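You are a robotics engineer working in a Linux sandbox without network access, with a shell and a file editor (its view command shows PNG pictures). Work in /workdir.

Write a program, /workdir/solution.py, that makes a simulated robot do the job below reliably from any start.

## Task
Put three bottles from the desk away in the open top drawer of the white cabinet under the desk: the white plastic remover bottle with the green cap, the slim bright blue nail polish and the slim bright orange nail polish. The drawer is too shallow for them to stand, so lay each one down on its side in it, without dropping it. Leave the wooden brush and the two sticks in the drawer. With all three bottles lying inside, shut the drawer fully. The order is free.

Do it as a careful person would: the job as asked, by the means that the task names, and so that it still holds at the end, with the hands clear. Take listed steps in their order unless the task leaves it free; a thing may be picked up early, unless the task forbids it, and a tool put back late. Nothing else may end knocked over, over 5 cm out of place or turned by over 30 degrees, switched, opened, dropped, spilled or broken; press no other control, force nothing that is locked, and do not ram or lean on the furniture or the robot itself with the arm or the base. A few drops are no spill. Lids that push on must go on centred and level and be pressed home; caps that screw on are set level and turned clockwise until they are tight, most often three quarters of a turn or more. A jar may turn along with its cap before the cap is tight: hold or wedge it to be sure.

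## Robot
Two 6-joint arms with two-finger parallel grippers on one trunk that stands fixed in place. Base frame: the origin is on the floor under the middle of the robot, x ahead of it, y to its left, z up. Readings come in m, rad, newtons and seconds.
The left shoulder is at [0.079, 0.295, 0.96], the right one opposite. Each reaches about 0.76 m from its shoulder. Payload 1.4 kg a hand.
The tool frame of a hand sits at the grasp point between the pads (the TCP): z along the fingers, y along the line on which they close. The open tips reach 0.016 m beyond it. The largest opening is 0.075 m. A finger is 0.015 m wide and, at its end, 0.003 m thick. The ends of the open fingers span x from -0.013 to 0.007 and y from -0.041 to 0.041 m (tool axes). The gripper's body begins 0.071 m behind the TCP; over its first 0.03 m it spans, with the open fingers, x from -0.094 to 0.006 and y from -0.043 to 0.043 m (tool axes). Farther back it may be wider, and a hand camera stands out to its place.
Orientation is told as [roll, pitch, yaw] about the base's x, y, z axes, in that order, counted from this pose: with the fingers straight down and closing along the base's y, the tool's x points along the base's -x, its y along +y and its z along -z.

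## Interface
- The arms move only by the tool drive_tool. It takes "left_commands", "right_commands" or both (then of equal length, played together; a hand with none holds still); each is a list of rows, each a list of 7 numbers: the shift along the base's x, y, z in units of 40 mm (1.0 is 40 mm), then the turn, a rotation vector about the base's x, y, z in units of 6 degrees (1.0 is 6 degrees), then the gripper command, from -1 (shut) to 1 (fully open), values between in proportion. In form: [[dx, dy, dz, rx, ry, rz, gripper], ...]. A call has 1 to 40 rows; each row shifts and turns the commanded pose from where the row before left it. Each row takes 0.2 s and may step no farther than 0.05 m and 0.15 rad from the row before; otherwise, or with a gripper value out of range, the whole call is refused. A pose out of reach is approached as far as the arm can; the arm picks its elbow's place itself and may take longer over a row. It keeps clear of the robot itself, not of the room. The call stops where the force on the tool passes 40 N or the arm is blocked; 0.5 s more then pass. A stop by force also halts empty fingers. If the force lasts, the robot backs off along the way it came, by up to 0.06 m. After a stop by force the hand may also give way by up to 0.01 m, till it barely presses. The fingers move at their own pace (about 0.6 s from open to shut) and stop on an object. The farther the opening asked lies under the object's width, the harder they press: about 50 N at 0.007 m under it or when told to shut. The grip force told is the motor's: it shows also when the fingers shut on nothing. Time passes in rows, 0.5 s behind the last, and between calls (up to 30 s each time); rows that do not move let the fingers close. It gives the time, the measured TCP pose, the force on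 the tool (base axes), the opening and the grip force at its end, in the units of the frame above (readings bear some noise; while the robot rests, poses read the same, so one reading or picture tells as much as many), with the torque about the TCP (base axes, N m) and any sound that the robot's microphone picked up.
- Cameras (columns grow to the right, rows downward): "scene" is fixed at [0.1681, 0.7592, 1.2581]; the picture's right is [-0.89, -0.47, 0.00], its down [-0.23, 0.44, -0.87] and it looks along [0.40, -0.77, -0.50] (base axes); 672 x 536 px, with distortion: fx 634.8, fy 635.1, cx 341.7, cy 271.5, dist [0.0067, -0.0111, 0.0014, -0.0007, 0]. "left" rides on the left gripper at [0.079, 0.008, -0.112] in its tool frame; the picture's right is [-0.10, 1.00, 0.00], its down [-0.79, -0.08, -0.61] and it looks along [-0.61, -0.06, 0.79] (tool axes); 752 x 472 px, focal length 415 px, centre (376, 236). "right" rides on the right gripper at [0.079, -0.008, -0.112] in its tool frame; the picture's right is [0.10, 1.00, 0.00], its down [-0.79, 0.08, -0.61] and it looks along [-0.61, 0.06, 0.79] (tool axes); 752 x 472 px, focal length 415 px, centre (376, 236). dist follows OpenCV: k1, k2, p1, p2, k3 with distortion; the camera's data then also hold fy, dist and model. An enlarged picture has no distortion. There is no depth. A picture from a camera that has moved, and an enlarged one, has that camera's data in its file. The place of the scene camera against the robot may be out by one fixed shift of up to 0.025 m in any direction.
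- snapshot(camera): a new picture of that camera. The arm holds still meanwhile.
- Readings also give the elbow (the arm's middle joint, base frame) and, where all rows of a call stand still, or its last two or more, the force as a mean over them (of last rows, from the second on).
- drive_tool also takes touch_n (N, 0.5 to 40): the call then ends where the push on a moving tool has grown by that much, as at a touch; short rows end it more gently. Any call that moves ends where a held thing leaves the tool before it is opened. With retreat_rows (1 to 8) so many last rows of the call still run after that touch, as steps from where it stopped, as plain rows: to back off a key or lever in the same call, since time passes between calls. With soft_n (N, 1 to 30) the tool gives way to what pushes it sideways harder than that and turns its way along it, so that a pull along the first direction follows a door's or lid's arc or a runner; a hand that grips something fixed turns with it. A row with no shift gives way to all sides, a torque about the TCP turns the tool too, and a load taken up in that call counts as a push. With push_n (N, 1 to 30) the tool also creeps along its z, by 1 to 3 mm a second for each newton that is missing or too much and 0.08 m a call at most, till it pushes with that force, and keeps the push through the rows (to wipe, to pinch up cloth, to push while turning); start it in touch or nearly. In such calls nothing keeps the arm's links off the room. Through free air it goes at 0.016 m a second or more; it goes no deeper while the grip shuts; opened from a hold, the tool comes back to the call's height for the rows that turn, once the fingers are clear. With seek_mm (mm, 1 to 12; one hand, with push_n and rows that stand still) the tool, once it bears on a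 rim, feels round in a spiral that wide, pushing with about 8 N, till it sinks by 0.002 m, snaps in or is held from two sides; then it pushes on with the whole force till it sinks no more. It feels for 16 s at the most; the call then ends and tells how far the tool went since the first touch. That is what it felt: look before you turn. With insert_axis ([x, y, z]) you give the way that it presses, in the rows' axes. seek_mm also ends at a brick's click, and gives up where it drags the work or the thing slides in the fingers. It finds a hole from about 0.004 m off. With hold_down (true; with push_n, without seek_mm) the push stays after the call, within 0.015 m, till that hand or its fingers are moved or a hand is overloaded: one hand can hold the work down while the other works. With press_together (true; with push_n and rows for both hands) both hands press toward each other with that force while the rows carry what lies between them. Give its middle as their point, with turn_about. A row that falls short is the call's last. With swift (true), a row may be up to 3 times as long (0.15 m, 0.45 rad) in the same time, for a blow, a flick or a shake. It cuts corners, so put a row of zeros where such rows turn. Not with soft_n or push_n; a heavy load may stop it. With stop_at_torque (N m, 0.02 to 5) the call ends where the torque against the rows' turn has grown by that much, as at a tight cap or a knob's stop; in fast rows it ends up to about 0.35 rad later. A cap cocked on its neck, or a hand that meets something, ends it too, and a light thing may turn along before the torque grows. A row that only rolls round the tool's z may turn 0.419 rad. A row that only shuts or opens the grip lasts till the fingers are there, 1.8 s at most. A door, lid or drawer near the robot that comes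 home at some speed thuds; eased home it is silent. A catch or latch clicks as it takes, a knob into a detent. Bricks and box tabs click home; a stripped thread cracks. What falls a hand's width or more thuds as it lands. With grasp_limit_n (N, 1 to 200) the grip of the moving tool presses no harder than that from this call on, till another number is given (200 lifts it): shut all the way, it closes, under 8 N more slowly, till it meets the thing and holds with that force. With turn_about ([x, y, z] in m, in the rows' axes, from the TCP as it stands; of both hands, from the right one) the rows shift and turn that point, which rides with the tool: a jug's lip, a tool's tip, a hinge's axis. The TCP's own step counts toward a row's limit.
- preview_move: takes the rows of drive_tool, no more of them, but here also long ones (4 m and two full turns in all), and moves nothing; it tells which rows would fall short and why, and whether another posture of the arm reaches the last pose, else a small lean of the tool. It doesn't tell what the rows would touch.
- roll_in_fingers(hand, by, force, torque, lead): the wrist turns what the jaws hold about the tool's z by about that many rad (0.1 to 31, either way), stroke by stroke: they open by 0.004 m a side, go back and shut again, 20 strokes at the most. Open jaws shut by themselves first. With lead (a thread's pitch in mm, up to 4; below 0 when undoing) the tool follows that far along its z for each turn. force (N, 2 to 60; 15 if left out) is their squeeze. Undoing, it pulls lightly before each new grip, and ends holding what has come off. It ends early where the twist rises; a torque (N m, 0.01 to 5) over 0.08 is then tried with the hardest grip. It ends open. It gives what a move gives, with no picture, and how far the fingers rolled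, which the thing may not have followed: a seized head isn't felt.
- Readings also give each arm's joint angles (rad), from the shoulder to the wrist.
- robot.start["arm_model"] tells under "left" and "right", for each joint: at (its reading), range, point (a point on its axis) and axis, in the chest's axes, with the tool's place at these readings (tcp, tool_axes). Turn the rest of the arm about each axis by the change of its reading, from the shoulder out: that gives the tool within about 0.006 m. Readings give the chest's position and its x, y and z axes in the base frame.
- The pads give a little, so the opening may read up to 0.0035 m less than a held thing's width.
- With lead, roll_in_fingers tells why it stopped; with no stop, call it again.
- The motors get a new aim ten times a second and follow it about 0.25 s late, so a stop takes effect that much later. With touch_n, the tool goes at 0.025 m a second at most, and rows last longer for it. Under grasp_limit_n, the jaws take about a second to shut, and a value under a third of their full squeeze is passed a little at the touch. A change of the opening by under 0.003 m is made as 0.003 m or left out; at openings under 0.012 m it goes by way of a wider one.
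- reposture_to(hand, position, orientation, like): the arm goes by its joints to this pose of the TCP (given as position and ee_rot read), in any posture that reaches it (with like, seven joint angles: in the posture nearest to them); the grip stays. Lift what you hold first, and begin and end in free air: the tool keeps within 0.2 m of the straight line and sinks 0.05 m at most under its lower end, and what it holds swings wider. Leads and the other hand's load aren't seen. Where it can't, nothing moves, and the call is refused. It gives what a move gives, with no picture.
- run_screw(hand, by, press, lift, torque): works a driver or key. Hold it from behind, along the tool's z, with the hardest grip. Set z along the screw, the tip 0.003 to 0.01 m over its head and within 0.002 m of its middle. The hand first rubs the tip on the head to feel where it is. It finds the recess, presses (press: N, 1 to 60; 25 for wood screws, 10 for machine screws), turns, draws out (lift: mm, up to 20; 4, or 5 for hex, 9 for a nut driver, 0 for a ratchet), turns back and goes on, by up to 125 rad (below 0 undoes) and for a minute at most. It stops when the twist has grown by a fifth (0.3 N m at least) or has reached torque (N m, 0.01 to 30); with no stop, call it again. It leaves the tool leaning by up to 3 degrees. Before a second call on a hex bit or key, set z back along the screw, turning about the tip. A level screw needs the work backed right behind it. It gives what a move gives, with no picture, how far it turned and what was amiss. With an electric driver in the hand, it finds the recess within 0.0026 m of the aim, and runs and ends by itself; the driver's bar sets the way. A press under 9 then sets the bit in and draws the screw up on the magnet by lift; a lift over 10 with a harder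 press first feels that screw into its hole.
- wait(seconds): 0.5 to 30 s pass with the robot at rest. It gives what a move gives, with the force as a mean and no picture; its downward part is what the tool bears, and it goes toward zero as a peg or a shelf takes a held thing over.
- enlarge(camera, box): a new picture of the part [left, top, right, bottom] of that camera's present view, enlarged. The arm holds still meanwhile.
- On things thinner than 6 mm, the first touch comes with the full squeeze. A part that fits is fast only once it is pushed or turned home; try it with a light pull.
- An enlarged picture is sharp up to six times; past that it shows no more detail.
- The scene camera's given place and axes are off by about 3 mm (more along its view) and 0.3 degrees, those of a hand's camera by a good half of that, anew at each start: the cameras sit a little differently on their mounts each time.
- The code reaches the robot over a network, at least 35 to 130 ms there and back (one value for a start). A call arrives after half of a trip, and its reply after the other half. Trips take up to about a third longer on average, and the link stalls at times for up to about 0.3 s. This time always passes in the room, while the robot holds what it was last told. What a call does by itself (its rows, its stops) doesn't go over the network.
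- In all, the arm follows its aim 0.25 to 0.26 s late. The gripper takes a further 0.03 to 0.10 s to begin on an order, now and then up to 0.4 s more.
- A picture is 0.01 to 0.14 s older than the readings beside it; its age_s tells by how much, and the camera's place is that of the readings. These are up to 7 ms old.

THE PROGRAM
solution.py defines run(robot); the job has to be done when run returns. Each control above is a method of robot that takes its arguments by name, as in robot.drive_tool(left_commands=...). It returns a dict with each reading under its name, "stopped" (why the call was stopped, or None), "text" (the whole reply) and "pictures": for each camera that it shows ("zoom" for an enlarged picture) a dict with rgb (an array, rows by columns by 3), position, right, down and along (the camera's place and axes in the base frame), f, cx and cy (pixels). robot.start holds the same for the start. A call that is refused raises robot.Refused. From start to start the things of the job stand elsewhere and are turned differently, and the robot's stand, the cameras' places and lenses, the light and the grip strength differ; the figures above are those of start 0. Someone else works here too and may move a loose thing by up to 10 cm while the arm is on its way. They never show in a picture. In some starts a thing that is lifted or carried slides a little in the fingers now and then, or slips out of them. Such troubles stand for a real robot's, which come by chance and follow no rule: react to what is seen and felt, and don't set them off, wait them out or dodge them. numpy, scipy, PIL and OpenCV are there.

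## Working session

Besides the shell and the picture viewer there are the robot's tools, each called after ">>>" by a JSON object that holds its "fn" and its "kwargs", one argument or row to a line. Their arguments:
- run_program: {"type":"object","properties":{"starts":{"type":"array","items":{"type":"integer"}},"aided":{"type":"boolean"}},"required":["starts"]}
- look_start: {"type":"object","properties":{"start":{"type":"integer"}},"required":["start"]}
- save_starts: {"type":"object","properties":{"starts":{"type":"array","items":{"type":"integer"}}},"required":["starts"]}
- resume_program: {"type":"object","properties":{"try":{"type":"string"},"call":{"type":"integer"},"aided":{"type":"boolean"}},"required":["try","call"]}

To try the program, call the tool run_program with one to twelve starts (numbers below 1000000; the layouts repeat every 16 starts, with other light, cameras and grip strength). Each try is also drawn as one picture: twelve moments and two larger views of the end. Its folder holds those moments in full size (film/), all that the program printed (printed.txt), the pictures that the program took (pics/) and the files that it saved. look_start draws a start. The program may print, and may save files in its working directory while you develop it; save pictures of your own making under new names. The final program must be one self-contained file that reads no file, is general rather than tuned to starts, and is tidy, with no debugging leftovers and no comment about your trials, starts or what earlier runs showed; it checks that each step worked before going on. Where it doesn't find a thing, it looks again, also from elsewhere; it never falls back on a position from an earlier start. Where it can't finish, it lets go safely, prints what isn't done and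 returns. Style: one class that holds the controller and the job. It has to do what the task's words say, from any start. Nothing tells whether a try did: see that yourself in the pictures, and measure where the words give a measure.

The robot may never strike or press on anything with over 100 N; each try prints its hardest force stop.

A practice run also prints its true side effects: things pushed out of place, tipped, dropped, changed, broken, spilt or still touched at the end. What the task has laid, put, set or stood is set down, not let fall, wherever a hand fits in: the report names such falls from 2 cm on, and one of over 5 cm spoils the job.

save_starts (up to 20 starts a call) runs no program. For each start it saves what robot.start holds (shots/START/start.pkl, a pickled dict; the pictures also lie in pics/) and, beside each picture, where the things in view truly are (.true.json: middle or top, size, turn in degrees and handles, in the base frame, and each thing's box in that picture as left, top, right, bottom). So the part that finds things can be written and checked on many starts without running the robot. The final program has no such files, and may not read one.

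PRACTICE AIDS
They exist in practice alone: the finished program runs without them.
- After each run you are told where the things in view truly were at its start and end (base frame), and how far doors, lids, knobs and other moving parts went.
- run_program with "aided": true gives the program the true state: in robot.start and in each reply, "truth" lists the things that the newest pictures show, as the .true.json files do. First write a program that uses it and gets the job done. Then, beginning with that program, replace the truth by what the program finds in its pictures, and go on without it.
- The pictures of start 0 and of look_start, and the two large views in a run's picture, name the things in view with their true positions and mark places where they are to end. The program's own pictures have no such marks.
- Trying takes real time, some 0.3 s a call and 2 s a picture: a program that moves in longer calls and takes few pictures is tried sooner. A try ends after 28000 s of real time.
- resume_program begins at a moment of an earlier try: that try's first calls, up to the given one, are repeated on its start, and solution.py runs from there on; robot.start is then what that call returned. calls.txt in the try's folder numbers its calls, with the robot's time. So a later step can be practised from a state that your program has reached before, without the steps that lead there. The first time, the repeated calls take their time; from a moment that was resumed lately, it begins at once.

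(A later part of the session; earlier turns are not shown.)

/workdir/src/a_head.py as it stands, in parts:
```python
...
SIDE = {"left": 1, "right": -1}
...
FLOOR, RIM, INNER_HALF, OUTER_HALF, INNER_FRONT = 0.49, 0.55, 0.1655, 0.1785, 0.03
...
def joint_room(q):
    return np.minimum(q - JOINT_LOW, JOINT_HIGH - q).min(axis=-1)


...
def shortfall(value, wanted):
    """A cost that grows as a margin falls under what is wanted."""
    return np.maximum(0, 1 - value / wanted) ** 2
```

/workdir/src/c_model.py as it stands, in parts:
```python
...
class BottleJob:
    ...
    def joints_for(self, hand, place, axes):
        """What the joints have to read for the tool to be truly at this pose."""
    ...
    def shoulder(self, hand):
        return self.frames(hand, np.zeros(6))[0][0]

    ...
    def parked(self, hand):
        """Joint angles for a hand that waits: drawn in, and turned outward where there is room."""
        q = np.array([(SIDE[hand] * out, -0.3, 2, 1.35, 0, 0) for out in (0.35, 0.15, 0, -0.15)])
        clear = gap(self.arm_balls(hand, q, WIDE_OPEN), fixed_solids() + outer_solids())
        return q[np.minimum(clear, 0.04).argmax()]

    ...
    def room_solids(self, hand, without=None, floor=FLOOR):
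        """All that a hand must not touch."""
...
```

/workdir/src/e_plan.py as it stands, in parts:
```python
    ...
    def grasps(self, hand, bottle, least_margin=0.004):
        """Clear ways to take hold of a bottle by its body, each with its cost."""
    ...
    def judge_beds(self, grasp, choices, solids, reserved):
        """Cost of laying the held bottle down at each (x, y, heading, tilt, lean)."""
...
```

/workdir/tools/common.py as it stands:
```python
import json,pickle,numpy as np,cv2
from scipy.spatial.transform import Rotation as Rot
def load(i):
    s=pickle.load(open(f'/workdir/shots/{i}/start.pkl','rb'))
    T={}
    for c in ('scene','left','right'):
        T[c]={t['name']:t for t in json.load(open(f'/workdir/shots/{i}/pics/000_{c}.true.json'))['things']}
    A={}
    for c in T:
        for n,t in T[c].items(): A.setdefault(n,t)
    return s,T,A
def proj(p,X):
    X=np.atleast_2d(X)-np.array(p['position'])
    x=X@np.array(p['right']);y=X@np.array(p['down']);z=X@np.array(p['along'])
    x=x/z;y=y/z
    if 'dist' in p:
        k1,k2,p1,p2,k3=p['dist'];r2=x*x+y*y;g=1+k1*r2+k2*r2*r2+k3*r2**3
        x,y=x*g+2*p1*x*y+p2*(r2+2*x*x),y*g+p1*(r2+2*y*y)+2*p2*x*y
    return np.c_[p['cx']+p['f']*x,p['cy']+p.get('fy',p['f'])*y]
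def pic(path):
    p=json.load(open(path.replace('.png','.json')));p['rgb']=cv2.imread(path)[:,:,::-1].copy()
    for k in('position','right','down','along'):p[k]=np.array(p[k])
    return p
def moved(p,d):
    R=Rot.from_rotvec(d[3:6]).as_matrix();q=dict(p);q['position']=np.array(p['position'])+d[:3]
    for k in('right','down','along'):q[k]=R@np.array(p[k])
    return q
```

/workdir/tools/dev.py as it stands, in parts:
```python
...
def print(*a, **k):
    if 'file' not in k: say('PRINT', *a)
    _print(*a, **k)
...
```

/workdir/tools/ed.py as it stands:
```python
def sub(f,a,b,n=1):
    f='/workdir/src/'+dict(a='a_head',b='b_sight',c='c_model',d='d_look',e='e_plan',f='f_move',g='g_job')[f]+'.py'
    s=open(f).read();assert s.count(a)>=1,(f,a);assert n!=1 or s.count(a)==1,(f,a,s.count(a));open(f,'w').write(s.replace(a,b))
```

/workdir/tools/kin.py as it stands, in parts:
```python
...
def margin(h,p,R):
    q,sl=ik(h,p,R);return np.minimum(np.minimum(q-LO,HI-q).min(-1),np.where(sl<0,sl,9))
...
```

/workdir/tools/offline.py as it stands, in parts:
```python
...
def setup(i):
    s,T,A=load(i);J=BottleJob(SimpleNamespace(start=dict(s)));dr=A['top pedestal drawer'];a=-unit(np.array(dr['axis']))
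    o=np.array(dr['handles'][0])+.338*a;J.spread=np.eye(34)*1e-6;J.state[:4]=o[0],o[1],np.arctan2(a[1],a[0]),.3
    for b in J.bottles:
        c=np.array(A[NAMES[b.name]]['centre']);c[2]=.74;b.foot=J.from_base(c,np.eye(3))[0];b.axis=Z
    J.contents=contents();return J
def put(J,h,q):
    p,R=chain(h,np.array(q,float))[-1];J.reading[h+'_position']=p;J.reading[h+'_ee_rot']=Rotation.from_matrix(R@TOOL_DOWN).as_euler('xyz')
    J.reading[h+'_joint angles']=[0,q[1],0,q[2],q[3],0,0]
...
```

```bash
cd /workdir && cat src/c_model.py tools/offline.py tools/dev.py tools/build.sh; ls runs 2>/dev/null | tail -3; ls
```

```text
class Setback(Exception):
    """A step did not work; the message tells why."""


class BottleJob:
    def __init__(self, robot):
        self.robot = robot
        self.reading = robot.start
        self.random = np.random.default_rng(0)
        self.state, self.spread = np.zeros(34), None
        self.wires = furniture_wires()
        self.mounts = {hand: self.mount(hand) for hand in SIDE}
        self.whites = {}
        self.aim = {hand: self.joints(hand) for hand in SIDE}
        self.strain = {hand: np.zeros(6) for hand in SIDE}
        self.opening = {hand: WIDE_OPEN for hand in SIDE}
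        self.hand = self.grip = None
        self.contents = []
        self.planning = self.shut = False
        self.bottles = [SimpleNamespace(name=name, foot=None, axis=None, **kind)
                        for name, kind in BOTTLES.items()]

    # Where the arms truly are. The state holds the furniture's place and heading in the base
    # frame, how far the drawer is out, the shift and turn of the scene camera, and for each arm
    # six joint offsets and a shift and turn of the tool that hold for its present posture only.

    @property
    def out(self):
        return self.state[3]

    @staticmethod
    def arm_part(hand):
        return np.arange(12) + (10 if hand == "left" else 22)

    def read_pose(self, hand):
        axes = Rotation.from_euler("xyz", self.reading[hand + "_ee_rot"]).as_matrix() @ TOOL_DOWN
        return np.array(self.reading[hand + "_position"], float), axes

    def joints(self, hand):
        q = solve_joints(hand, *self.read_pose(hand))
        if q[2] < JOINT_LOW[2] + 0.2:
            q[1:4] = np.array(self.reading[hand + "_joint angles"])[[1, 3, 4]]
        return q

    def from_base(self, place, axes, state=None):
        state = self.state if state is None else state
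        back = about(Z, -state[..., 2])
        return rotated(back, place - state[..., :3] * [1, 1, 0]), back @ axes

    def frames(self, hand, q, state=None):
        state = self.state if state is None else state
        error = state[..., self.arm_part(hand)]
        *links, (place, axes) = chain(hand, q + error[..., :6])
        links.append((place + rotated(axes, error[..., 6:9]), axes @ turn(error[..., 9:])))
        return [self.from_base(*link, state) for link in links]

    def tool(self, hand, q=None):
        return self.frames(hand, self.joints(hand) if q is None else q)[-1]

    def joints_for(self, hand, place, axes):
        """What the joints have to read for the tool to be truly at this pose."""
        error, forth = self.state[self.arm_part(hand)], about(Z, self.state[2])
        axes = axes @ turn(-error[9:])
        place = rotated(forth, place - rotated(axes, error[6:9])) + [*self.state[:2], 0]
        q = solve_joints(hand, place, forth @ axes)
        q[..., 2] = np.where(q[..., 2] > 0, q[..., 2], -1)
        return q - error[:6]

    def leave_posture(self, hand, change):
        """Forget the tool's own error, the more so the farther the joints are about to move."""
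        part, kept = self.arm_part(hand)[6:], np.ones(len(self.state))
        kept[part] = np.exp(-change @ change / 0.8 ** 2)
        self.state, self.spread = self.state * kept, self.spread * np.outer(kept, kept)
        self.spread[part, part] += (1 - kept[part] ** 2) * POSTURE_DOUBT ** 2

    def shoulder(self, hand):
        return self.frames(hand, np.zeros(6))[0][0]

    def heading_to(self, hand, place):
        way = place - self.shoulder(hand)
        return np.arctan2(way[..., 1], way[..., 0])

    def parked(self, hand):
        """Joint angles for a hand that waits: drawn in, and turned outward where there is room."""
        q = np.array([(SIDE[hand] * out, -0.3, 2, 1.35, 0, 0) for out in (0.35, 0.15, 0, -0.15)])
        clear = gap(self.arm_balls(hand, q, WIDE_OPEN), fixed_solids() + outer_solids())
        return q[np.minimum(clear, 0.04).argmax()]

    # What is in the way.

    def arm_balls(self, hand, q, opening, load=None):
        frames = self.frames(hand, q)
        on_tool = hand_balls(hand, opening)
        parts = ((frames[6], on_tool if load is None else np.vstack([on_tool, load])),
                 (frames[3], [(0, 0, 0, 0.043), (-0.064, 0, 0.074, 0.04), (-0.05, 0, 0.04, 0.03)]),
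                 (frames[2], [(-0.06, 0, z, 0.036) for z in (0.05, 0.09, 0.13, 0.17, 0.21)]))
        balls = []
        for (place, axes), local in parts:
            local = np.asarray(local, float)
            points = place[..., None, :] + local[:, :3] @ transposed(axes)
            radii = np.broadcast_to(local[:, 3:], points.shape[:-1] + (1,))
            balls.append(np.concatenate([points, radii], axis=-1))
        return np.concatenate(balls, axis=-2)

    def robot_solids(self, hand):
        """The trunk and the other arm."""
        solids = [block((-0.1, -0.4, 0.77), (0.162, 0.4, 0.865)), rod((0.04, 0, 0), (0.04, 0, 0.8), 0.085)]
        for solid in solids:
            solid.centre, solid.axes = self.from_base(solid.centre, solid.axes)
        other = OTHER[hand]
        frames = self.frames(other, self.parked(other) if self.planning else self.joints(other))
        (shoulder, _), (elbow, _), (wrist, _), (place, axes) = frames[1:4] + frames[6:]
        gripper = block((-0.14, -0.06, -0.28), (0.1, 0.06, 0.016))
        gripper.centre, gripper.axes = place + axes @ gripper.centre, axes
        return solids + [rod(shoulder, elbow, 0.06), rod(elbow, wrist, 0.07), gripper]

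    def room_solids(self, hand, without=None, floor=FLOOR):
        """All that a hand must not touch."""
        solids = fixed_solids() + outer_solids() + drawer_solids(self.out, floor)
        solids += self.robot_solids(hand) + self.contents
        for bottle in self.bottles:
            if bottle is not without:
                solids += bottle_solids(bottle)
        return solids

    def line(self, hand, place, axes, shift, count=5):
        """Joint angles along a straight shift from each pose; the steps are the last axis but one."""
        share = np.linspace(0, 1, count)[:, None]
        places = place[..., None, :] + share * np.asarray(shift)[..., None, :]
        return self.joints_for(hand, places, axes[..., None, :, :])

import sys,time;sys.path.insert(0,'/workdir/tools');sys.path.insert(0,'/workdir')
from common import load
from job import *
import job
np.set_printoptions(precision=3,suppress=True,linewidth=200)
NAMES={'orange nail polish':'tangerine nail polish','blue nail polish':'cobalt nail polish','remover bottle':'polish remover bottle'}
def contents(out=0.3):
    b=block((-.022,-.049,0),(.022,.049,.036));b.centre=np.array([.133-out,.08,.507]);b.axes=about(Z,np.radians(10))
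    S=[b]
    for u,a in((.128,6),(.163,12)):
        d=about(Z,np.radians(a))@Y*.055;c=np.array([u-out,-.07,.492]);k=block((0,0,0),(.007,.107,.012));k.centre=c+.004*Z;k.axes=about(Z,np.radians(a));S.append(k)
    return S
def setup(i):
    s,T,A=load(i);J=BottleJob(SimpleNamespace(start=dict(s)));dr=A['top pedestal drawer'];a=-unit(np.array(dr['axis']))
    o=np.array(dr['handles'][0])+.338*a;J.spread=np.eye(34)*1e-6;J.state[:4]=o[0],o[1],np.arctan2(a[1],a[0]),.3
    for b in J.bottles:
        c=np.array(A[NAMES[b.name]]['centre']);c[2]=.74;b.foot=J.from_base(c,np.eye(3))[0];b.axis=Z
    J.contents=contents();return J
def put(J,h,q):
    p,R=chain(h,np.array(q,float))[-1];J.reading[h+'_position']=p;J.reading[h+'_ee_rot']=Rotation.from_matrix(R@TOOL_DOWN).as_euler('xyz')
    J.reading[h+'_joint angles']=[0,q[1],0,q[2],q[3],0,0]
def desc(p):
    if p is None:return 'NONE'
    g,b=p.grasp,p.bed
    return f"{g.bottle.name[0]}{g.hand[0].upper()} c{p.cost:4.1f} s{np.degrees(g.slant):.0f} gm{g.margin*1000:2.0f} r{g.room:.2f} ({b.choice[0]*1000:4.0f},{b.choice[1]*1000:4.0f},{(np.degrees(b.choice[2])+180)%360-180:4.0f}) m{b.margin*1000:2.0f}"
def playout(J):
    out=[]
    for h in SIDE:put(J,h,J.parked(h))
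    for _ in range(3):
        p=J.next_plan();p and setattr(p.grasp,'room',joint_room(J.joints_for(p.grasp.hand,p.grasp.place,p.grasp.axes)));out.append(desc(p)+(p and f' L{np.degrees(np.arccos(-J.tool(p.grasp.hand,J.lookout(p.grasp))[1][2,2])):.0f}' or ''))
        if not p:break
        b=p.grasp.bottle;b.foot=p.bed.foot.copy();b.foot[2]=FLOOR+b.radius;b.axis=unit(p.bed.axis*[1,1,0]);J.hand=p.grasp.hand
    return out
if __name__=='__main__':
    for i in map(int,sys.argv[1:]):
        J=setup(i);t=time.time();print(f'{i:2d}',' | '.join(playout(J)),round(time.time()-t),flush=True)


# ---- development harness ----
import pickle, time, traceback
np.set_printoptions(precision=1, suppress=True, linewidth=220)
_LOG = open("log.txt", "a")
_T0 = time.time()
_NAMES = {'orange nail polish': 'tangerine nail polish', 'blue nail polish': 'cobalt nail polish', 'remover bottle': 'polish remover bottle'}
_REC = []
def say(*a):
    print(*a, file=_LOG, flush=True)
class Spy:
    def __init__(s, robot):
        s.r = robot; s.start = robot.start; s.Refused = robot.Refused; s.n = 0; s.pics = 0; s.truth = {}; s.job = None
    def __getattr__(s, name):
        def call(**kw):
            r = getattr(s.r, name)(**kw); s.n += 1
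            if name in ('snapshot', 'enlarge'): s.pics += 1; s.last = r
            if r.get('truth'):
                t = r['truth']
                s.truth = t
            if name == 'drive_tool':
                h = 'left' if 'left_commands' in kw else 'right'; J = s.job
                old = J.reading; J.reading = r; p, R = J.tool(h); q = J.joints(h); J.reading = old
                rows = np.array(kw[h + '_commands'])
                odd = {k: v for k, v in r.items() if k not in ('text', 'pictures', 'truth', 'clock') and not k.startswith(('left_', 'right_', 'chest')) and 'joints allow' not in k and 'so far' not in k and v}
                say(f"   #{s.n} t{r['clock']:.0f} {h[0]} n{len(rows)} d", rows[:, :3].sum(0) * 40, 'at', p * 1000, 'F', r[h + '_ft_force'], f"op {r[h + '_opening'] * 1000:.1f} g{r[h + '_gripper_force']}", {k: v for k, v in kw.items() if 'commands' not in k} or '', odd or '')
            return r
        return call
def _wrap(name, after=None, before=None):
    f = getattr(BottleJob, name)
    def g(self, *a, **k):
        if before: before(self, *a, **k)
        t = time.time(); r = f(self, *a, **k)
        if after: after(self, r, time.time() - t, *a, **k)
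        return r
    setattr(BottleJob, name, g)
def _fit(f):
    return 'none' if not f else f"{'S' if f.axis[2] > .7 else 'L'} l{f.likeness:.2f}/{f.in_sight:.2f} r{f.rating:.2f} s{f.share:.2f} {f.foot * 1000} {np.round(f.axis * 100).astype(int)}"
def _plan(p):
    if not p: return 'NONE'
    g, b = p.grasp, p.bed
    return f"{g.bottle.name} {g.hand} cost {p.cost:.2f} slant {np.degrees(g.slant):.0f} foot {g.foot * 1000} op {g.opening:.3f} gm {g.margin * 1000:.0f} | " + _bed(b)
def _bed(b):
    return 'NO BED' if not b else f"bed {b.choice[:2] * 1000} hd {(np.degrees(b.choice[2]) + 180) % 360 - 180:.0f} tilt {np.degrees(b.choice[3]):.0f} lean {np.degrees(b.choice[4]):.0f} m {b.margin * 1000:.0f} fall {b.fall * 1000:.0f} place {b.place * 1000}"
def _looked(J, v, dt, cam):
    f = J.last_fit; R = J.robot
    say(f"  LOOK {cam} pic{R.pics} ({dt:.1f}s) merit {v.merit:.0f}", f and f"hits {f.hits:.0f} share {f.share:.2f} prior {f.unknowns@f.unknowns/2:.1f}", 'out', round(J.out * 1000, 1), 'tool moved', (J.tool(cam)[0] - J._before) * 1000 if cam in SIDE else '')
    _REC.append(dict(n=R.pics, cam=cam, pic={k: x for k, x in R.last['pictures'][cam].items() if k != 'rgb'}, state=J.state.copy(), spread=J.spread.copy(), slack=v.slack, reading={k: x for k, x in J.reading.items() if k not in ('pictures', 'truth')}, truth=R.last.get('truth'), whites=dict(J.whites), mounts=J.mounts, prior=J._prior,
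                     bottles=[(b.foot, b.axis) for b in J.bottles], grip=J.grip and (J.grip.bottle.name, J.grip.foot, J.grip.axis), contents=[vars(c) for c in J.contents]))
def _prelook(J, cam):
    J._before = J.tool(cam)[0] if cam in SIDE else 0; J._prior = (J.state.copy(), J.spread.copy())
_wrap('look', _looked, _prelook)
_FITS = []
_fe = fit_edges
def fit_edges(view, model, guess, reaches):
    f = _fe(view, model, guess, reaches)
    if f and len(reaches) == 5: _FITS.append(f)
    return f
_wrap('register', lambda J, r, dt, v: setattr(J, 'last_fit', max(_FITS, key=lambda f: f.merit, default=None)), lambda J, v: _FITS.clear())
_wrap('fit_bottle', lambda J, r, dt, *a, **k: r and J.last_fits.append(r))
_clear = lambda J, *a: setattr(J, 'last_fits', [])
_wrap('confirm_bottle', lambda J, r, dt, v, b: J.last_fits and say('     ', b.name[:4], 'CONF ' + _fit(r) if r else 'unconf ' + ' / '.join(map(_fit, J.last_fits))), _clear)
_wrap('update_grip', None, _clear)
_wrap('find_bottle', lambda J, r, dt, v, b: r and say('     ', b.name[:4], 'OK ' + _fit(r)), _clear)
_wrap('update_grip', lambda J, r, dt, v: say('      grip', _fit(J.last_fits and J.last_fits[0]), 'now', J.grip.foot * 1000, np.round(J.grip.axis * 100)), lambda J, v: say('      grip was', J.grip.foot * 1000, np.round(J.grip.axis * 100)))
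_wrap('update_contents', lambda J, r, dt, v: say('      contents', ' '.join(f"{c.centre[:2] * 1000}{c.half * 2000}" for c in J.contents)))
_wrap('next_plan', lambda J, r, dt: say(f'PLAN ({dt:.0f}s)', _plan(r)))
_wrap('bed_for', lambda J, r, dt, g, res, near=None: near is not None and say('  REBED', _bed(r)))
_wrap('route', lambda J, r, dt, h, goal: say(f'  route {h} ({dt:.1f}s) to', J.tool(h, goal)[0] * 1000, 'q', np.round(np.degrees(goal)), 'clear', np.round(gap(J.arm_balls(h, r, J.reading[h + '_opening']), J.room_solids(h, without=J.grip and J.grip.bottle))[[0, 3, 6, 9, 12, 15, 18, 21, 23]] * 1000)))
_wrap('plan_push', lambda J, r, dt, h: say(f'PUSH {h} ({dt:.1f}s) cost {r.cost:.2f}'))
_wrap('slide', None, lambda J, h, p, R, **k: say('  slide to', p * 1000))
for _n in ('survey', 'take', 'lay_down', 'set_down', 'back_off', 'push_drawer'):
    _wrap(_n, None, lambda J, *a, _n=_n, **k: say(f'{_n.upper()} real {time.time() - _T0:.0f}s'))
_JL = []
_wrap('send', lambda J, r, dt, h, path, **k: _JL.append((h, J._a0, path, J._q0, J.joints(h), bool(J.grip), r, J.robot.n)), lambda J, h, path, **k: (setattr(J, '_a0', J.aim[h].copy()), setattr(J, '_q0', J.joints(h))))
_print = print
def print(*a, **k):
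    if 'file' not in k: say('PRINT', *a)
    _print(*a, **k)
def run(robot):
    spy = Spy(robot); J = spy.job = BottleJob(spy)
    try: J.run()
    except Exception: print(traceback.format_exc()[-900:])
    finally:
        pickle.dump(_REC, open('rec.pkl', 'wb')); pickle.dump(_JL, open('joints.pkl', 'wb')); say('END real', round(time.time() - _T0), 'state', J.state[:4] * 1000)
#!/bin/bash
# build.sh [dev]: assemble solution.py from src
cd /workdir; cat src/[a-y]_*.py > job.py
if [ "$1" = dev ]; then cat job.py ${2:-tools/dev.py} > solution.py; else cp job.py solution.py; fi
012_start29
012_start30
012_start31
job.py
pics
runs
shots
solution.py
src
start0
tools
view
```

```bash
cd /workdir && cat src/d_look.py
```

```text
    # Finding the furniture.

    def mount(self, hand):
        """Place and axes of a hand's camera in its tool frame."""
        view, (place, axes) = make_view(self.robot.start["pictures"][hand]), self.read_pose(hand)
        return (view.place - place) @ axes, axes.T @ view.axes

    def view_of(self, camera, picture):
        view = make_view(picture)
        view.camera, view.slack = camera, np.zeros(6)
        if camera in SIDE:
            place, axes = self.mounts[camera]
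            axes = view.axes @ axes.T
            view.joints = solve_joints(camera, view.place - axes @ place, axes)
            mask_gripper(view, self.mounts[camera], self.reading[camera + "_opening"])
        return view

    def camera_of(self, view, state=None, slack=None):
        """Where the camera truly was; slack is a shift and turn of this picture alone."""
        state = self.state if state is None else state
        slack = view.slack if slack is None else slack
        if view.camera in SIDE:
            place, axes = self.frames(view.camera, view.joints, state)[-1]
            offset, lens = self.mounts[view.camera]
            place, axes = place + rotated(axes, offset), axes @ lens
        else:
            place, axes = self.from_base(view.place + state[..., 4:7],
                                         turn(state[..., 7:10]) @ view.axes, state)
        return place + slack[..., :3], turn(slack[..., 3:]) @ axes

    def furniture_model(self, view):
        """The wire model for fit_edges, and the matrix that turns its unknowns into changes.

        Only the seven ways in which the state can move the camera or the drawer are unknown.
        """
        def posed(change):
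            state = self.state + change[..., :-6]
            return self.camera_of(view, state, change[..., -6:]), state[..., 3]

        slack = np.repeat([0.001, 0.002] if view.camera in SIDE else [0.0003, 0.0003], 3)
        scale = block_diag(np.linalg.cholesky(self.spread), np.diag(slack))
        (place, axes), out = posed(1e-3 * np.vstack([0 * scale[0], scale.T]))
        effects = np.c_[place, axes.reshape(-1, 9), out]
        scale = scale @ np.linalg.svd(effects[1:] - effects[0])[0][:, :7]
        points = self.wires[0] - self.out * self.wires[2]
        every = 2 ** np.digitize(np.linalg.norm(points - place[0], axis=1), [0.17, 0.34])
        off_centre = np.abs(project(view, (place[0], axes[0]), points) - view.centre)
        chosen = (off_centre < view.centre + 120).all(axis=1) & (np.arange(len(points)) % every == 0)
        points, tangents, moving = (part[chosen] for part in self.wires)
        bottles = [solid for bottle in self.bottles for solid in bottle_solids(bottle)]

        def model(unknowns):
            camera, out = posed(unknowns @ scale.T)
            solids = fixed_solids() + drawer_solids(out.mean()) + bottles
            return camera, points - out[..., None, None] * moving, tangents, solids

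        return model, scale

    def rough_places(self, view):
        """Search a scene picture for the desk and the open drawer; the likeliest come first."""
        maps, (points, tangents, moving) = edge_maps(view, 3), self.wires
        step, heading, peaks = 0.01, room_heading(view), []
        xs, ys = np.arange(0.1, 0.85, step), np.arange(-0.6, 0.6, step)
        for yaw in heading - np.pi / 2 * np.flatnonzero(np.abs(heading - [0, np.pi / 2]) < 1.1):
            back = about(Z, -yaw)
            for sink in np.arange(-2, 3) * step:
                eye = back @ (view.place + sink * Z)
                fixed, drawer = (np.array([edge_scores(view, maps, *project_edges(
                    view, (eye - np.c_[x + 0 * ys, ys, 0 * ys], back @ view.axes),
                    points[part][::12], tangents[part][::12])).sum(axis=1) for x in xs])
                    for part in (moving[:, 0] == 0, moving[:, 0] == 1))
                for steps_out in range(20, 42):
                    total = fixed[steps_out:] + drawer[:-steps_out]
                    for i, j in zip(*np.nonzero(total == maximum_filter(total, 11))):
                        x, y, _ = back.T @ [xs[i + steps_out], ys[j], 0]
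                        peaks.append((total[i, j], x, y, yaw, steps_out * step))
        places = []
        for peak in np.array(sorted(peaks, reverse=True)[:500]):
            if all(np.abs(peak[1:] - place).max() > 0.045 for place in places):
                places.append(peak[1:])
        return places[:6]

    def register(self, view):
        """Improve the state by the furniture's edges in a picture; gives the fit's merit, or 0."""
        if view.camera in SIDE:
            part = self.arm_part(view.camera)
            self.spread[part, part] += np.r_[0.03 * JOINT_DOUBT, 0.4 * POSTURE_DOUBT] ** 2
        model, scale = self.furniture_model(view)
        camera, points, tangents, solids = model(np.zeros(7))
        maps, shown = edge_maps(view, 3), np.flatnonzero(~hidden(camera[0], points, solids))[::2]

        def worth(guesses):
            camera, points = model(guesses)[:2]
            edges = project_edges(view, camera, points[..., shown, :], tangents[shown])
            return edge_scores(view, maps, *edges).sum(axis=-1) - (guesses ** 2).sum(axis=-1) / 4

        guesses = 1.2 * self.random.normal(size=(2500, 7))
        best = guesses[np.argsort(-worth(guesses))[:10]]
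        for width in (0.4, 0.3, 0.2, 0.1):
            guesses = best + np.vstack([0 * best[None], width * self.random.normal(size=(50, 10, 7))])
            best = guesses[worth(guesses).argmax(axis=0), np.arange(10)]
        fits = [fit_edges(view, model, guess, (8, 5, 3, 2, 2)) for guess in (np.zeros(7), *best)]
        fit = max(filter(None, fits), key=lambda fit: fit.merit, default=None)
        if not fit or fit.merit < 2 or fit.share < (0.45 if view.camera in SIDE else 0.3):
            return 0
        change = scale @ fit.unknowns
        self.state, view.slack = self.state + change[:-6], change[-6:]
        self.spread = self.spread - scale[:-6] @ (np.eye(7) - fit.spread) @ scale[:-6].T
        return fit.merit

    def find_furniture(self, views):
        """Set the state from a picture of each camera; tells whether all of them fitted."""
        arm = np.r_[JOINT_DOUBT, POSTURE_DOUBT]
        spread = np.diag(np.r_[0.02, 0.02, 0.015, 0.025, [0.013] * 3, [0.005] * 3, arm, arm] ** 2)
        for place in self.rough_places(views["scene"]):
            tries = []
            for order in (("left", "right", "scene"), ("right", "left", "scene"),
                          ("scene", "left", "right")):
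                self.state, self.spread = np.r_[place, np.zeros(30)], spread.copy()
                merits = [self.register(views[camera]) for camera in order]
                tries.append((all(merits) * sum(merits), self.state, self.spread))
            merit, self.state, self.spread = max(tries, key=lambda entry: entry[0])
            if merit:
                return True
        return False

    # Finding the things.

    def paint(self, view):
        """Add the paint maps to a view. The drawer's floor serves as white."""
        if view.camera not in self.whites:
            camera = self.camera_of(view)
            points = level_grid((INNER_FRONT - self.out, -0.15), (-0.12, 0.15), FLOOR + 0.001, 0.01)
            row, column, shown = cells(view, project(view, camera, points))
            shown &= ~hidden(camera[0], points, fixed_solids() + drawer_solids(self.out))
            colours = view.colours[row[shown], column[shown]]
            colours = colours[colours[:, 0] > np.median(view.colours[..., 0]) - 0.3]
            self.whites[view.camera] = np.median(
                colours if len(colours) > 20 else view.colours[view.free], axis=0)
        view.paints = paint_maps(view, self.whites[view.camera])
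        view.edges, view.coarse_edges = edge_maps(view, 1.5), 2.5 * edge_maps(view, 4)

    def screens(self):
        """The parts of the furniture that may hide a thing, with a margin at the desk's edge."""
        edge = block((DESK_EDGE - 0.002, DESK_END, DESK_UNDER), (DESK_EDGE, 1.5, DESK_TOP + 0.005))
        return [edge] + [fixed_solids()[i] for i in (0, 1, 3)] + drawer_solids(self.out)[:4]

    def bottle_guesses(self, view, bottle):
        """For each stance on the desk and in the drawer, the poses that the colour allows."""
        camera = self.camera_of(view)
        level = about(Z, np.radians(np.arange(0, 360, 15))) @ X
        for low, high, support in (((DESK_EDGE, DESK_END), (0.33, 0.55), DESK_TOP),
                                   ((INNER_FRONT - self.out, -INNER_HALF), (0.1, INNER_HALF), FLOOR)):
            for height, ways in ((bottle.mark, Z[None]), (bottle.radius, level)):
                marks = level_grid(low, high, support + height, 0.004)
                row, column, shown = cells(view, project(view, camera, marks))
                marks = marks[shown & (view.paints[bottle.colour][row, column] > 0.5)]
                marks = marks[~hidden(camera[0], marks, self.screens())]
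                marks = self.random.permutation(marks)[:12000 // len(ways)]
                if len(marks):
                    yield ((marks[:, None] - bottle.mark * ways).reshape(-1, 3),
                           np.tile(ways, (len(marks), 1)))

    def fit_bottle(self, view, bottle, feet, axes, scale=None):
        """The pose near one of these, within about scale, that suits the picture best."""
        camera, screens = self.camera_of(view), self.screens()
        order = np.argsort(-likeness(view, camera, bottle, feet, axes, screens)[0])[:1500]
        near = np.linalg.norm(feet[order[0]] - camera[0]) < 0.3
        if scale is None:
            sway = [0.012] * 3 if axes[0, 2] > 0.7 else [0.2, 0.2, 0.06]
            scale = np.diag([0.009, 0.009, 0.003] + sway)

        def rate(feet, axes, coarse=False):
            points, tangents = bottle_wires(bottle, feet, axes, camera[0])
            maps = view.coarse_edges if coarse else view.edges
            edges = edge_scores(view, maps, *project_edges(view, camera, points, tangents))
            return (likeness(view, camera, bottle, feet, axes, screens)[0]
                    + 4 * (edges * ~hidden(camera[0], points, screens)).mean(axis=-1))

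        def posed(unknowns, i):
            change = unknowns @ scale.T
            axis = unit(axes[i] + change[..., 3:])
            return feet[i] + change[..., :3] + bottle.mark * (axes[i] - axis), axis

        def worth(unknowns, i, coarse=False):
            return rate(*posed(unknowns, i), coarse) - 0.025 * (unknowns ** 2).sum(axis=-1)

        def polish(guess, i):
            def model(unknowns):
                return camera, *bottle_wires(bottle, *posed(unknowns, i), camera[0]), screens

            fit = fit_edges(view, model, guess, (3, 2, 2))
            if fit:
                fit.foot, fit.axis = posed(fit.unknowns, i)
                fit.rating, fit.worth = rate(fit.foot, fit.axis), worth(fit.unknowns, i)
                fit.likeness, fit.in_sight = likeness(view, camera, bottle, fit.foot, fit.axis, screens)
            return fit

        origin = np.resize(order[np.argsort(-rate(feet[order], axes[order], near))], 10)
        best = np.zeros((10, 6))
        for width in (0.9, 0.6, 0.4, 0.25, 0.12):
            guesses = best + np.vstack([0 * best[None], width * self.random.normal(size=(30, 10, 6))])
            best = guesses[worth(guesses, origin, near and width > 0.3).argmax(axis=0), np.arange(10)]
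        fits = [polish(best[k], origin[k]) for k in np.argsort(-worth(best, origin))[:4]]
        return max(filter(None, fits), key=lambda fit: fit.worth, default=None)

    def find_bottle(self, view, bottle):
        """The pose of a bottle that shows clearly, wherever it is, or None."""
        was_standing = bottle.foot is None or bottle.axis[2] > 0.7

        def worth(fit):
            return fit.rating + 0.2 * ((fit.axis[2] > 0.7) == was_standing)

        fits = [self.fit_bottle(view, bottle, *poses) for poses in self.bottle_guesses(view, bottle)]
        fit = max(filter(None, fits), key=worth, default=None)
        return fit if fit and fit.likeness > 0.4 and worth(fit) > 1.6 else None

    def in_sight(self, view, bottle):
        """How much of the bottle the picture should show where it was last seen, from 0 to 1."""
        if bottle.foot is None:
            return 0
        return likeness(view, self.camera_of(view), bottle, bottle.foot, bottle.axis, self.screens())[1]

    def confirm_bottle(self, view, bottle):
        """The pose of a bottle near its old one, however little shows, unless another suits better."""
        if self.in_sight(view, bottle) < 0.2:
            return None
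        fit = self.fit_bottle(view, bottle, bottle.foot[None], bottle.axis[None])
        if not fit or fit.likeness < 0.35 * fit.in_sight or fit.share < 0.4 or fit.hits < 12:
            return None
        around = level_grid(bottle.foot[:2] - 0.1, bottle.foot[:2] + 0.1, bottle.foot[2], 0.004)
        for other in self.bottles:
            if other.foot is not None:
                around = around[np.linalg.norm(around - other.foot, axis=1) > 0.02]
        rival = self.fit_bottle(view, bottle, around, np.tile(bottle.axis, (len(around), 1)))
        if rival and rival.worth > fit.worth + 0.15:
            return rival if np.linalg.norm(rival.foot - fit.foot) < 0.012 else None
        return fit

    def update_bottles(self, view):
        """Take over the bottles' poses from a picture; gives the names of those it shows."""
        found = set()
        for bottle in self.bottles:
            if self.grip and bottle is self.grip.bottle:
                continue
            old, new = self.confirm_bottle(view, bottle), self.find_bottle(view, bottle)
            fit = old if old and (not new or new.worth < old.worth + 0.1) else new
            if fit:
                bottle.foot, bottle.axis = fit.foot, fit.axis
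                found.add(bottle.name)
        return found

    def follow_grip(self):
        """A held bottle is where the hand is."""
        if self.grip:
            grasp, (place, axes) = self.grip, self.tool(self.grip.hand)
            grasp.bottle.foot, grasp.bottle.axis = place + axes @ grasp.foot, axes @ grasp.axis

    def update_grip(self, view):
        """See how the held bottle lies between the fingers by now."""
        grasp = self.grip
        place, axes = self.tool(grasp.hand, view.joints)
        scale = block_diag(axes * [0.007, 0.0015, 0.005],
                           np.cross(axes.T, axes @ grasp.axis).T * [0.02, 0.12, 0.02])
        fit = self.fit_bottle(view, grasp.bottle, (place + axes @ grasp.foot)[None],
                              (axes @ grasp.axis)[None], scale)
        if fit and fit.share > 0.3:
            grasp.foot, grasp.axis = (fit.foot - place) @ axes, fit.axis @ axes
            self.follow_grip()

    def update_contents(self, view):
        """Put boxes round the wooden things in the drawer; keep those that are out of sight."""
        camera, step = self.camera_of(view), 0.002
        low = np.array([INNER_FRONT - self.out, -INNER_HALF]) + 0.003
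        high = np.array([0, INNER_HALF - 0.003])
        shape = [len(np.arange(a, b, step)) for a, b in zip(low[::-1], high[::-1])]
        screens = self.screens()
        for bottle in self.bottles:
            if bottle.foot is not None:
                screens.append(rod(bottle.foot, bottle.foot + bottle.length * bottle.axis,
                                   bottle.radius + 0.003))

        def shown(points):
            row, column, free = cells(view, project(view, camera, points))
            return row, column, free & ~hidden(camera[0], points, screens)

        def wood(height):
            points = level_grid(low, high, FLOOR + height, step)
            row, column, free = shown(points)
            return (free & (view.paints["wood"][row, column] > 0.4)).reshape(shape).astype(np.uint8)

        bulky = cv2.morphologyEx(wood(0.027), cv2.MORPH_OPEN, np.ones((7, 7), np.uint8))
        shadow = cv2.morphologyEx(wood(0.002), cv2.MORPH_OPEN, np.ones((7, 7), np.uint8))
        slim = wood(0.002) * (1 - cv2.dilate(shadow, np.ones((9, 9), np.uint8)))
        corners = np.array([(0, 0, 1), (1, 1, 1), (1, -1, 1), (-1, 1, 1), (-1, -1, 1)])
        self.contents = [box for box in self.contents
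                         if not shown(box.centre + (corners * box.half) @ box.axes.T)[2].all()]
        for mask, height in ((bulky, 0.036), (slim, 0.012)):
            for outline in cv2.findContours(mask, cv2.RETR_EXTERNAL, cv2.CHAIN_APPROX_NONE)[0]:
                middle, size, angle = cv2.minAreaRect(outline)
                if max(size) * step > 0.025:
                    box = block((0, 0, 0), (*(np.add(size, 1) * step), height))
                    box.centre = np.r_[low + np.multiply(middle, step), FLOOR + height / 2]
                    box.axes = about(Z, np.radians(angle))
                    self.contents.append(box)

    def look(self, camera):
        view = self.view_of(camera, self.robot.snapshot(camera=camera)["pictures"][camera])
        self.follow_grip()
        view.merit = self.register(view)
        self.follow_grip()
        self.paint(view)
        return view
```

```bash
cd /workdir/tools && export OMP_NUM_THREADS=1 OPENBLAS_NUM_THREADS=1 && ./build.sh dev && python - <<'E'
from offline import *
for i in range(16):
    J=setup(i)
    print(i,'sh L',J.shoulder('left')[:2],'R',J.shoulder('right')[:2],'yaw',round(np.degrees(J.state[2])),[ (b.foot[:2]*1000).round() for b in J.bottles])
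E
(python offline.py 0 1 2 3 4 5 6 7 > /tmp/o1.txt & python offline.py 8 9 10 11 12 13 14 15 > /tmp/o2.txt; wait; cat /tmp/o1.txt /tmp/o2.txt)
```

```text
0 sh L [-0.52  0.18] R [-0.52 -0.42] yaw 0 [array([ 0., 15.]), array([ 50., -50.]), array([ 84., 104.])]
1 sh L [-0.57  0.23] R [-0.57 -0.37] yaw 0 [array([ 0., 15.]), array([ 50., -50.]), array([ 64., 113.])]
2 sh L [-0.57  0.33] R [-0.57 -0.27] yaw 0 [array([ 0., 15.]), array([ 50., -50.]), array([-2., 96.])]
3 sh L [-0.52  0.23] R [-0.52 -0.37] yaw 0 [array([ 0., 15.]), array([ 50., -50.]), array([64., 87.])]
4 sh L [-0.62  0.28] R [-0.62 -0.32] yaw 0 [array([ 0., 15.]), array([ 50., -50.]), array([110.,  72.])]
5 sh L [-0.75   0.134] R [-0.325 -0.29 ] yaw -45 [array([ 1., 15.]), array([ 50., -50.]), array([29., 98.])]
6 sh L [-0.57  0.33] R [-0.57 -0.27] yaw 0 [array([ 0., 15.]), array([ 50., -50.]), array([143.,  11.])]
7 sh L [-0.57  0.23] R [-0.57 -0.37] yaw 0 [array([ 0., 15.]), array([ 50., -50.]), array([ 59., 225.])]
8 sh L [-0.52  0.28] R [-0.52 -0.32] yaw 0 [array([ 0., 15.]), array([ 50., -50.]), array([136., 109.])]
9 sh L [-0.57  0.23] R [-0.57 -0.37] yaw 0 [array([ 0., 15.]), array([ 50., -50.]), array([171.,  38.])]
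10 sh L [-0.57  0.33] R [-0.57 -0.27] yaw 0 [array([ 0., 15.]), array([ 50., -50.]), array([84., 73.])]
11 sh L [-0.57  0.23] R [-0.57 -0.37] yaw 0 [array([ 0., 15.]), array([ 50., -50.]), array([115., 152.])]
12 sh L [-0.57  0.13] R [-0.57 -0.47] yaw 0 [array([ 0., 15.]), array([ 50., -50.]), array([ 80., 156.])]
13 sh L [-0.62  0.23] R [-0.62 -0.37] yaw 0 [array([ 0., 15.]), array([ 50., -50.]), array([ 77., 228.])]
14 sh L [-0.57  0.33] R [-0.57 -0.27] yaw 0 [array([ 0., 15.]), array([ 50., -50.]), array([-30., 150.])]
15 sh L [-0.62  0.28] R [-0.62 -0.32] yaw 0 [array([ 0., 15.]), array([ 50., -50.]), array([ 61., 104.])]
 0 oL c 1.2 s80 gm21 r0.37 (-223, -57, -87) m20 L62 | bL c 2.0 s80 gm19 r0.46 ( -75, -87,-123) m19 L62 | rL c 1.0 s70 gm24 r0.72 ( -69,  34,-124) m20 L62 15
 1 oR c 1.2 s90 gm23 r0.34 (-218, -98,  88) m19 L62 | bR c 1.8 s85 gm22 r0.48 ( -74,-100, 105) m20 L62 | rL c 1.4 s70 gm23 r0.82 ( -78,  24,-129) m19 L62 14
 2 rR c 1.6 s80 gm20 r0.67 ( -77, -59, 109) m20 L62 | oR c 0.7 s80 gm21 r0.55 (-218,-100,  90) m20 L62 | bR c 2.0 s80 gm20 r0.54 (-208,   3,  -7) m17 L62 14
 3 oR c 1.1 s80 gm21 r0.59 (-219, -97,  88) m20 L62 | bR c 1.4 s85 gm21 r0.52 ( -72, -89, 114) m21 L62 | rL c 1.5 s70 gm25 r0.69 ( -73,  44,-114) m18 L62 17
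 4 oL c 2.5 s90 gm23 r0.41 ( -81,  98, -96) m19 L62 | bR c 2.6 s85 gm22 r0.43 ( -79, -85, 119) m20 L62 | rL c 8.3 s75 gm18 r0.10 (-214, -64,  70) m 8 L62 4
 5 oR c 1.3 s75 gm20 r0.29 (-221, -93,  85) m20 L62 | rR c 0.8 s70 gm28 r0.50 ( -71, -67, 107) m19 L62 | bR c 1.5 s75 gm20 r0.29 ( -70,  66, 105) m22 L62 13
 6 oR c 1.1 s85 gm23 r0.50 (-220, -82,  89) m20 L62 | bR c 2.0 s75 gm20 r0.63 (-224,  19, -64) m14 L62 | rR c 8.2 s80 gm 6 r0.07 ( -68, -65, 115) m19 L62 8
 7 oR c 1.4 s85 gm23 r0.50 (-216, -96,  90) m19 L62 | bL c 2.0 s80 gm19 r0.62 (-221,   0, -57) m16 L62 | rL c 1.1 s70 gm23 r0.74 ( -75,  25,-125) m20 L62 14
 8 oR c 1.1 s80 gm21 r0.48 (-220, -75,  89) m19 L62 | bR c 1.5 s75 gm20 r0.59 ( -73, -98, 111) m20 L62 | rL c 1.5 s70 gm23 r0.83 ( -70,  27,-128) m18 L62 15
 9 oR c 1.2 s90 gm23 r0.34 (-216, -93,  95) m19 L62 | bR c 2.1 s85 gm22 r0.48 ( -82, -91, 113) m19 L62 | rL c 7.3 s80 gm 6 r0.11 ( -59,  53,-117) m20 L62 9
10 oR c 1.1 s75 gm20 r0.54 (-218, -98,  88) m19 L62 | bR c 1.6 s75 gm20 r0.63 (-223,   5, -67) m16 L62 | rR c 1.9 s75 gm18 r0.37 ( -64, -69, 118) m19 L62 13
11 oR c 1.5 s85 gm23 r0.50 (-219, -87,  91) m20 L62 | bL c 2.1 s80 gm19 r0.62 (-218,  -1, -49) m17 L62 | rL c 1.5 s70 gm23 r0.78 ( -61,  41,-120) m21 L62 14
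12 oL c 1.3 s80 gm21 r0.48 (-222, -47, -84) m19 L62 | bL c 1.9 s75 gm20 r0.59 ( -78, -87,-122) m19 L62 | rL c 1.0 s70 gm25 r0.86 ( -71,  42,-120) m19 L62 12
13 oR c 2.0 s85 gm23 r0.41 (-215, -98,  90) m18 L62 | bL c 2.6 s80 gm19 r0.41 (-216,  -7, -52) m16 L62 | rL c 2.1 s75 gm20 r0.77 ( -69,  34,-132) m18 L62 9
14 rR c 1.6 s80 gm51 r0.63 ( -76, -54, 116) m19 L62 | oR c 0.7 s80 gm21 r0.55 (-219, -99,  87) m20 L62 | bR c 1.8 s70 gm19 r0.78 (-218,   5, -64) m15 L62 14
15 oR c 1.7 s85 gm23 r0.49 (-216, -95,  89) m18 L62 | bR c 2.2 s80 gm19 r0.44 (-208,   4,  -8) m17 L62 | NONE 8
```

```bash
cd /workdir/tools && export OMP_NUM_THREADS=1 OPENBLAS_NUM_THREADS=1 && cat > /tmp/deep.py <<'E'
import sys;sys.path.insert(0,'/workdir/tools')
from offline import *
i=int(sys.argv[1]);J=setup(i)
for h in SIDE:put(J,h,J.parked(h))
b=J.bottles[2];J.bottles=[b];J.planning=True
def deep(g,N=60000):
    solids=J.room_solids(g.hand,without=b,floor=FLOOR-.04);side=INNER_HALF-b.radius
    low=np.array([INNER_FRONT-J.out+b.radius,-side,-np.pi,0,-.7]);high=np.array([-.03,side,np.pi,.35,.7]);spread=np.array([0.015, 0.02, 0.2, 0.1, 0.12])
    ch=J.random.uniform(low,high,(N,5));c=np.concatenate([J.judge_beds(g,x,solids,[]).cost for x in np.split(ch,N//5000)])
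    n=np.isfinite(c).sum()
    if not n:return 'none'
    best=ch[np.argsort(c)[:min(n,12)]]
    for s in(1,.7,.5,.3,.2,.15,.1):
        ch=np.clip(np.vstack([best,*(best+s*J.random.normal(size=(40,len(best),5))*spread)]),low,high);c=J.judge_beds(g,ch,solids,[]).cost;best=ch[np.argsort(c)[:12]]
    j=J.judge_beds(g,best[:1],solids,[])
    return f"n{n} c{j.cost[0]:.1f} m{j.margin[0]*1000:.0f} fall{j.fall[0]*1000:.0f} room {joint_room(J.joints_for(g.hand,j.place[0],j.axes[0])):.2f} {best[0,:2]*1000} {np.degrees(best[0,2:]).round()}"
for h in SIDE:
    seen={}
    for g in J.grasps(h,b):seen.setdefault((round(np.degrees(g.slant)),),g)
    for k,g in sorted(seen.items()):
        print(h,k,f'gc{g.cost:.1f} gm{g.margin*1000:.0f}',(g.foot*1000).round(),deep(g),flush=True)
E
(python /tmp/deep.py 15 > /tmp/o1.txt & python /tmp/deep.py 4 > /tmp/o2.txt; wait; cat /tmp/o1.txt; echo; cat /tmp/o2.txt)
```

```text
left (55,) gc0.6 gm46 [46.  0. 39.] n6 c3.2 m19 fall14 room 0.02 [-87.343   1.658] [-155.   15.   32.]
left (60,) gc0.0 gm38 [53.  0. 28.] n17 c2.7 m19 fall11 room 0.00 [-89.838   3.846] [-153.   12.   29.]
left (65,) gc0.0 gm26 [55.  0. 24.] n28 c2.5 m20 fall10 room 0.04 [-87.729   2.924] [-150.   10.   33.]
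left (70,) gc0.1 gm20 [57.  0. 19.] n40 c2.5 m19 fall10 room 0.07 [-87.211   4.986] [-147.    9.   35.]
left (75,) gc0.2 gm21 [76.  0. 18.] n35 c2.3 m18 fall8 room 0.10 [-73.748  18.362] [-142.    6.   33.]
left (80,) gc0.9 gm21 [83. -0. 21.] n37 c1.8 m20 fall2 room 0.08 [-81.047 -13.9  ] [ 81.   2. -34.]
left (85,) gc3.3 gm10 [84. -0. 13.] n40 c1.8 m21 fall2 room 0.08 [-71.495  -7.062] [ 84.   3. -36.]

left (75,) gc2.6 gm18 [81.  0. 28.] n26 c2.0 m20 fall2 room 0.06 [-81.894 -15.68 ] [ 83.   3. -34.]
left (80,) gc5.1 gm6 [83.  0. 21.] n31 c1.8 m20 fall2 room 0.08 [-80.13  -12.917] [ 82.   2. -34.]
```

```bash
cd /workdir/tools && export OMP_NUM_THREADS=1 OPENBLAS_NUM_THREADS=1 && python - <<'E'
from ed import sub
sub('e','rise = 0.075 * Z - 0.025 * axes[:, :, 2] * [2, 2, 1]','rise = 0.035 * Z - 0.065 * axes[:, :, 2]')
sub('e','''-side, -7, 0, -0.5])
        high = np.array([-0.03, side, 7, 0.35, 0.5])
        spread = np.array([0.015, 0.02, 0.2, 0.1, 0.12])
        choices = self.random.uniform(low, high, (5000, 5))
        if near is not None:
            choices[:300] = near + self.random.normal(size=(300, 5)) * spread / 3
        for scale in (1, 0.5, 0.3, 0.15):
''','''-side, -7, 0, -0.62])
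        high = np.array([-0.03, side, 7, 0.3, 0.62])
        spread = np.array([0.015, 0.02, 0.2, 0.1, 0.12])
        choices = np.zeros((0, 5))
        for _ in range(12):
            drawn = self.random.uniform(low, high, (4000, 5))
            usable = np.isfinite(self.judge_beds(grasp, drawn, solids, reserved).cost)
            choices = np.vstack([choices, drawn[usable]])
            if len(choices) > 25:
                break
        if near is not None:
            choices = np.vstack([choices, near + self.random.normal(size=(300, 5)) * spread / 3])
        if not len(choices):
            return None
        for scale in (1, 0.7, 0.5, 0.3, 0.15, 0):
''')
sub('e','''        cost = (shortfall(room, 0.3) + 90 * fall + 2 * tilt ** 2 + 2 * lean ** 2''','''        cost = (2 * shortfall(room, 0.3) + 90 * fall + 2 * tilt ** 2 + 2 * lean ** 2''')
E
./build.sh dev; (python offline.py 0 1 2 3 4 5 6 7 > /tmp/o1.txt & python offline.py 8 9 10 11 12 13 14 15 > /tmp/o2.txt; wait; cat /tmp/o1.txt /tmp/o2.txt)
```

```text
 0 oL c 1.2 s80 gm21 r0.37 (-221, -59, -85) m19 L62 | bL c 1.6 s75 gm20 r0.53 ( -72, -77,-123) m20 L62 | rL c 0.9 s70 gm24 r0.72 ( -70,  35,-121) m19 L62 28
 1 oR c 1.2 s90 gm23 r0.34 (-217,-102,  91) m20 L62 | bL c 1.9 s80 gm19 r0.62 (-221,  -3, -88) m16 L62 | rL c 1.2 s70 gm23 r0.82 ( -72,  26,-128) m21 L62 26
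 2 rR c 1.7 s85 gm25 r0.60 ( -80, -48, 110) m21 L62 | oR c 0.7 s80 gm21 r0.55 (-218,-105,  86) m19 L62 | bR c 1.6 s70 gm19 r0.78 (-219,   8, -65) m15 L62 30
 3 oR c 1.0 s85 gm23 r0.53 (-217,-103,  88) m19 L62 | bL c 1.4 s80 gm20 r0.54 (-225,  -4, -88) m18 L62 | rL c 0.9 s70 gm25 r0.69 ( -72,  26,-125) m20 L62 28
 4 oR c 1.5 s90 gm23 r0.36 (-214,-100,  92) m18 L62 | bR c 2.6 s85 gm22 r0.43 (-207,   4,  -4) m16 L62 | rL c 5.9 s75 gm18 r0.10 ( -78, -14,  84) m20 L62 15
 5 oR c 1.3 s75 gm20 r0.29 (-219,-102,  86) m20 L62 | rR c 0.7 s70 gm28 r0.50 ( -68, -66, 108) m19 L62 | bR c 1.5 s70 gm19 r0.29 ( -69,  63, 109) m21 L62 23
 6 oR c 1.0 s80 gm21 r0.55 (-218,-102,  86) m19 L62 | bR c 1.5 s75 gm20 r0.63 (-219,   3, -64) m16 L62 | rR c 7.8 s80 gm 6 r0.07 ( -53, -68, 121) m19 L62 15
 7 oR c 1.2 s90 gm23 r0.34 (-216,-100,  92) m19 L62 | bL c 2.0 s75 gm20 r0.66 (-220,   5, -53) m17 L62 | rL c 1.2 s75 gm24 r0.62 ( -66,  38,-123) m21 L62 25
 8 oR c 1.0 s80 gm21 r0.48 (-219,-104,  88) m20 L62 | bR c 1.4 s75 gm20 r0.59 ( -73, -99, 110) m21 L62 | rL c 1.4 s70 gm23 r0.83 ( -69,  32,-128) m20 L62 25
 9 oR c 1.2 s90 gm23 r0.34 (-217, -95,  92) m19 L62 | bR c 2.0 s85 gm22 r0.48 ( -77, -96, 111) m21 L62 | rL c 7.2 s80 gm 6 r0.11 ( -62,  35,-125) m20 L62 16
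10 oR c 1.0 s85 gm23 r0.50 (-220, -91,  90) m21 L62 | bR c 1.6 s80 gm20 r0.54 (-219,   6, -65) m15 L62 | rR c 2.0 s75 gm18 r0.37 ( -58, -71, 119) m21 L62 30
11 oR c 1.3 s90 gm23 r0.34 (-216,-101,  87) m18 L62 | bL c 2.0 s80 gm19 r0.62 (-217, -16,  42) m15 L62 | rL c 1.3 s70 gm23 r0.78 ( -69,  22,-133) m19 L62 26
12 oL c 1.3 s80 gm21 r0.48 (-223, -25, -88) m20 L62 | bL c 1.7 s75 gm20 r0.59 (-215,-108,  52) m16 L62 | rL c 1.1 s70 gm25 r0.86 ( -67,  39,-119) m19 L62 21
13 oR c 2.1 s90 gm23 r0.30 (-213,-100,  96) m17 L62 | bL c 2.3 s80 gm19 r0.41 (-216, -14,  41) m15 L62 | rL c 2.4 s75 gm20 r0.77 ( -63,  31,-133) m19 L62 24
14 rR c 1.6 s80 gm51 r0.63 ( -76, -58, 112) m20 L62 | oR c 0.7 s80 gm21 r0.55 (-218,-104,  88) m20 L62 | bR c 1.5 s75 gm20 r0.63 (-219,   4, -64) m16 L62 29
15 oR c 1.5 s90 gm23 r0.36 (-215, -99,  92) m19 L62 | bR c 2.7 s80 gm19 r0.44 (-207,   3, -14) m17 L62 | rL c 3.7 s75 gm21 r0.71 ( -79,  -1,  88) m19 L62 22
```

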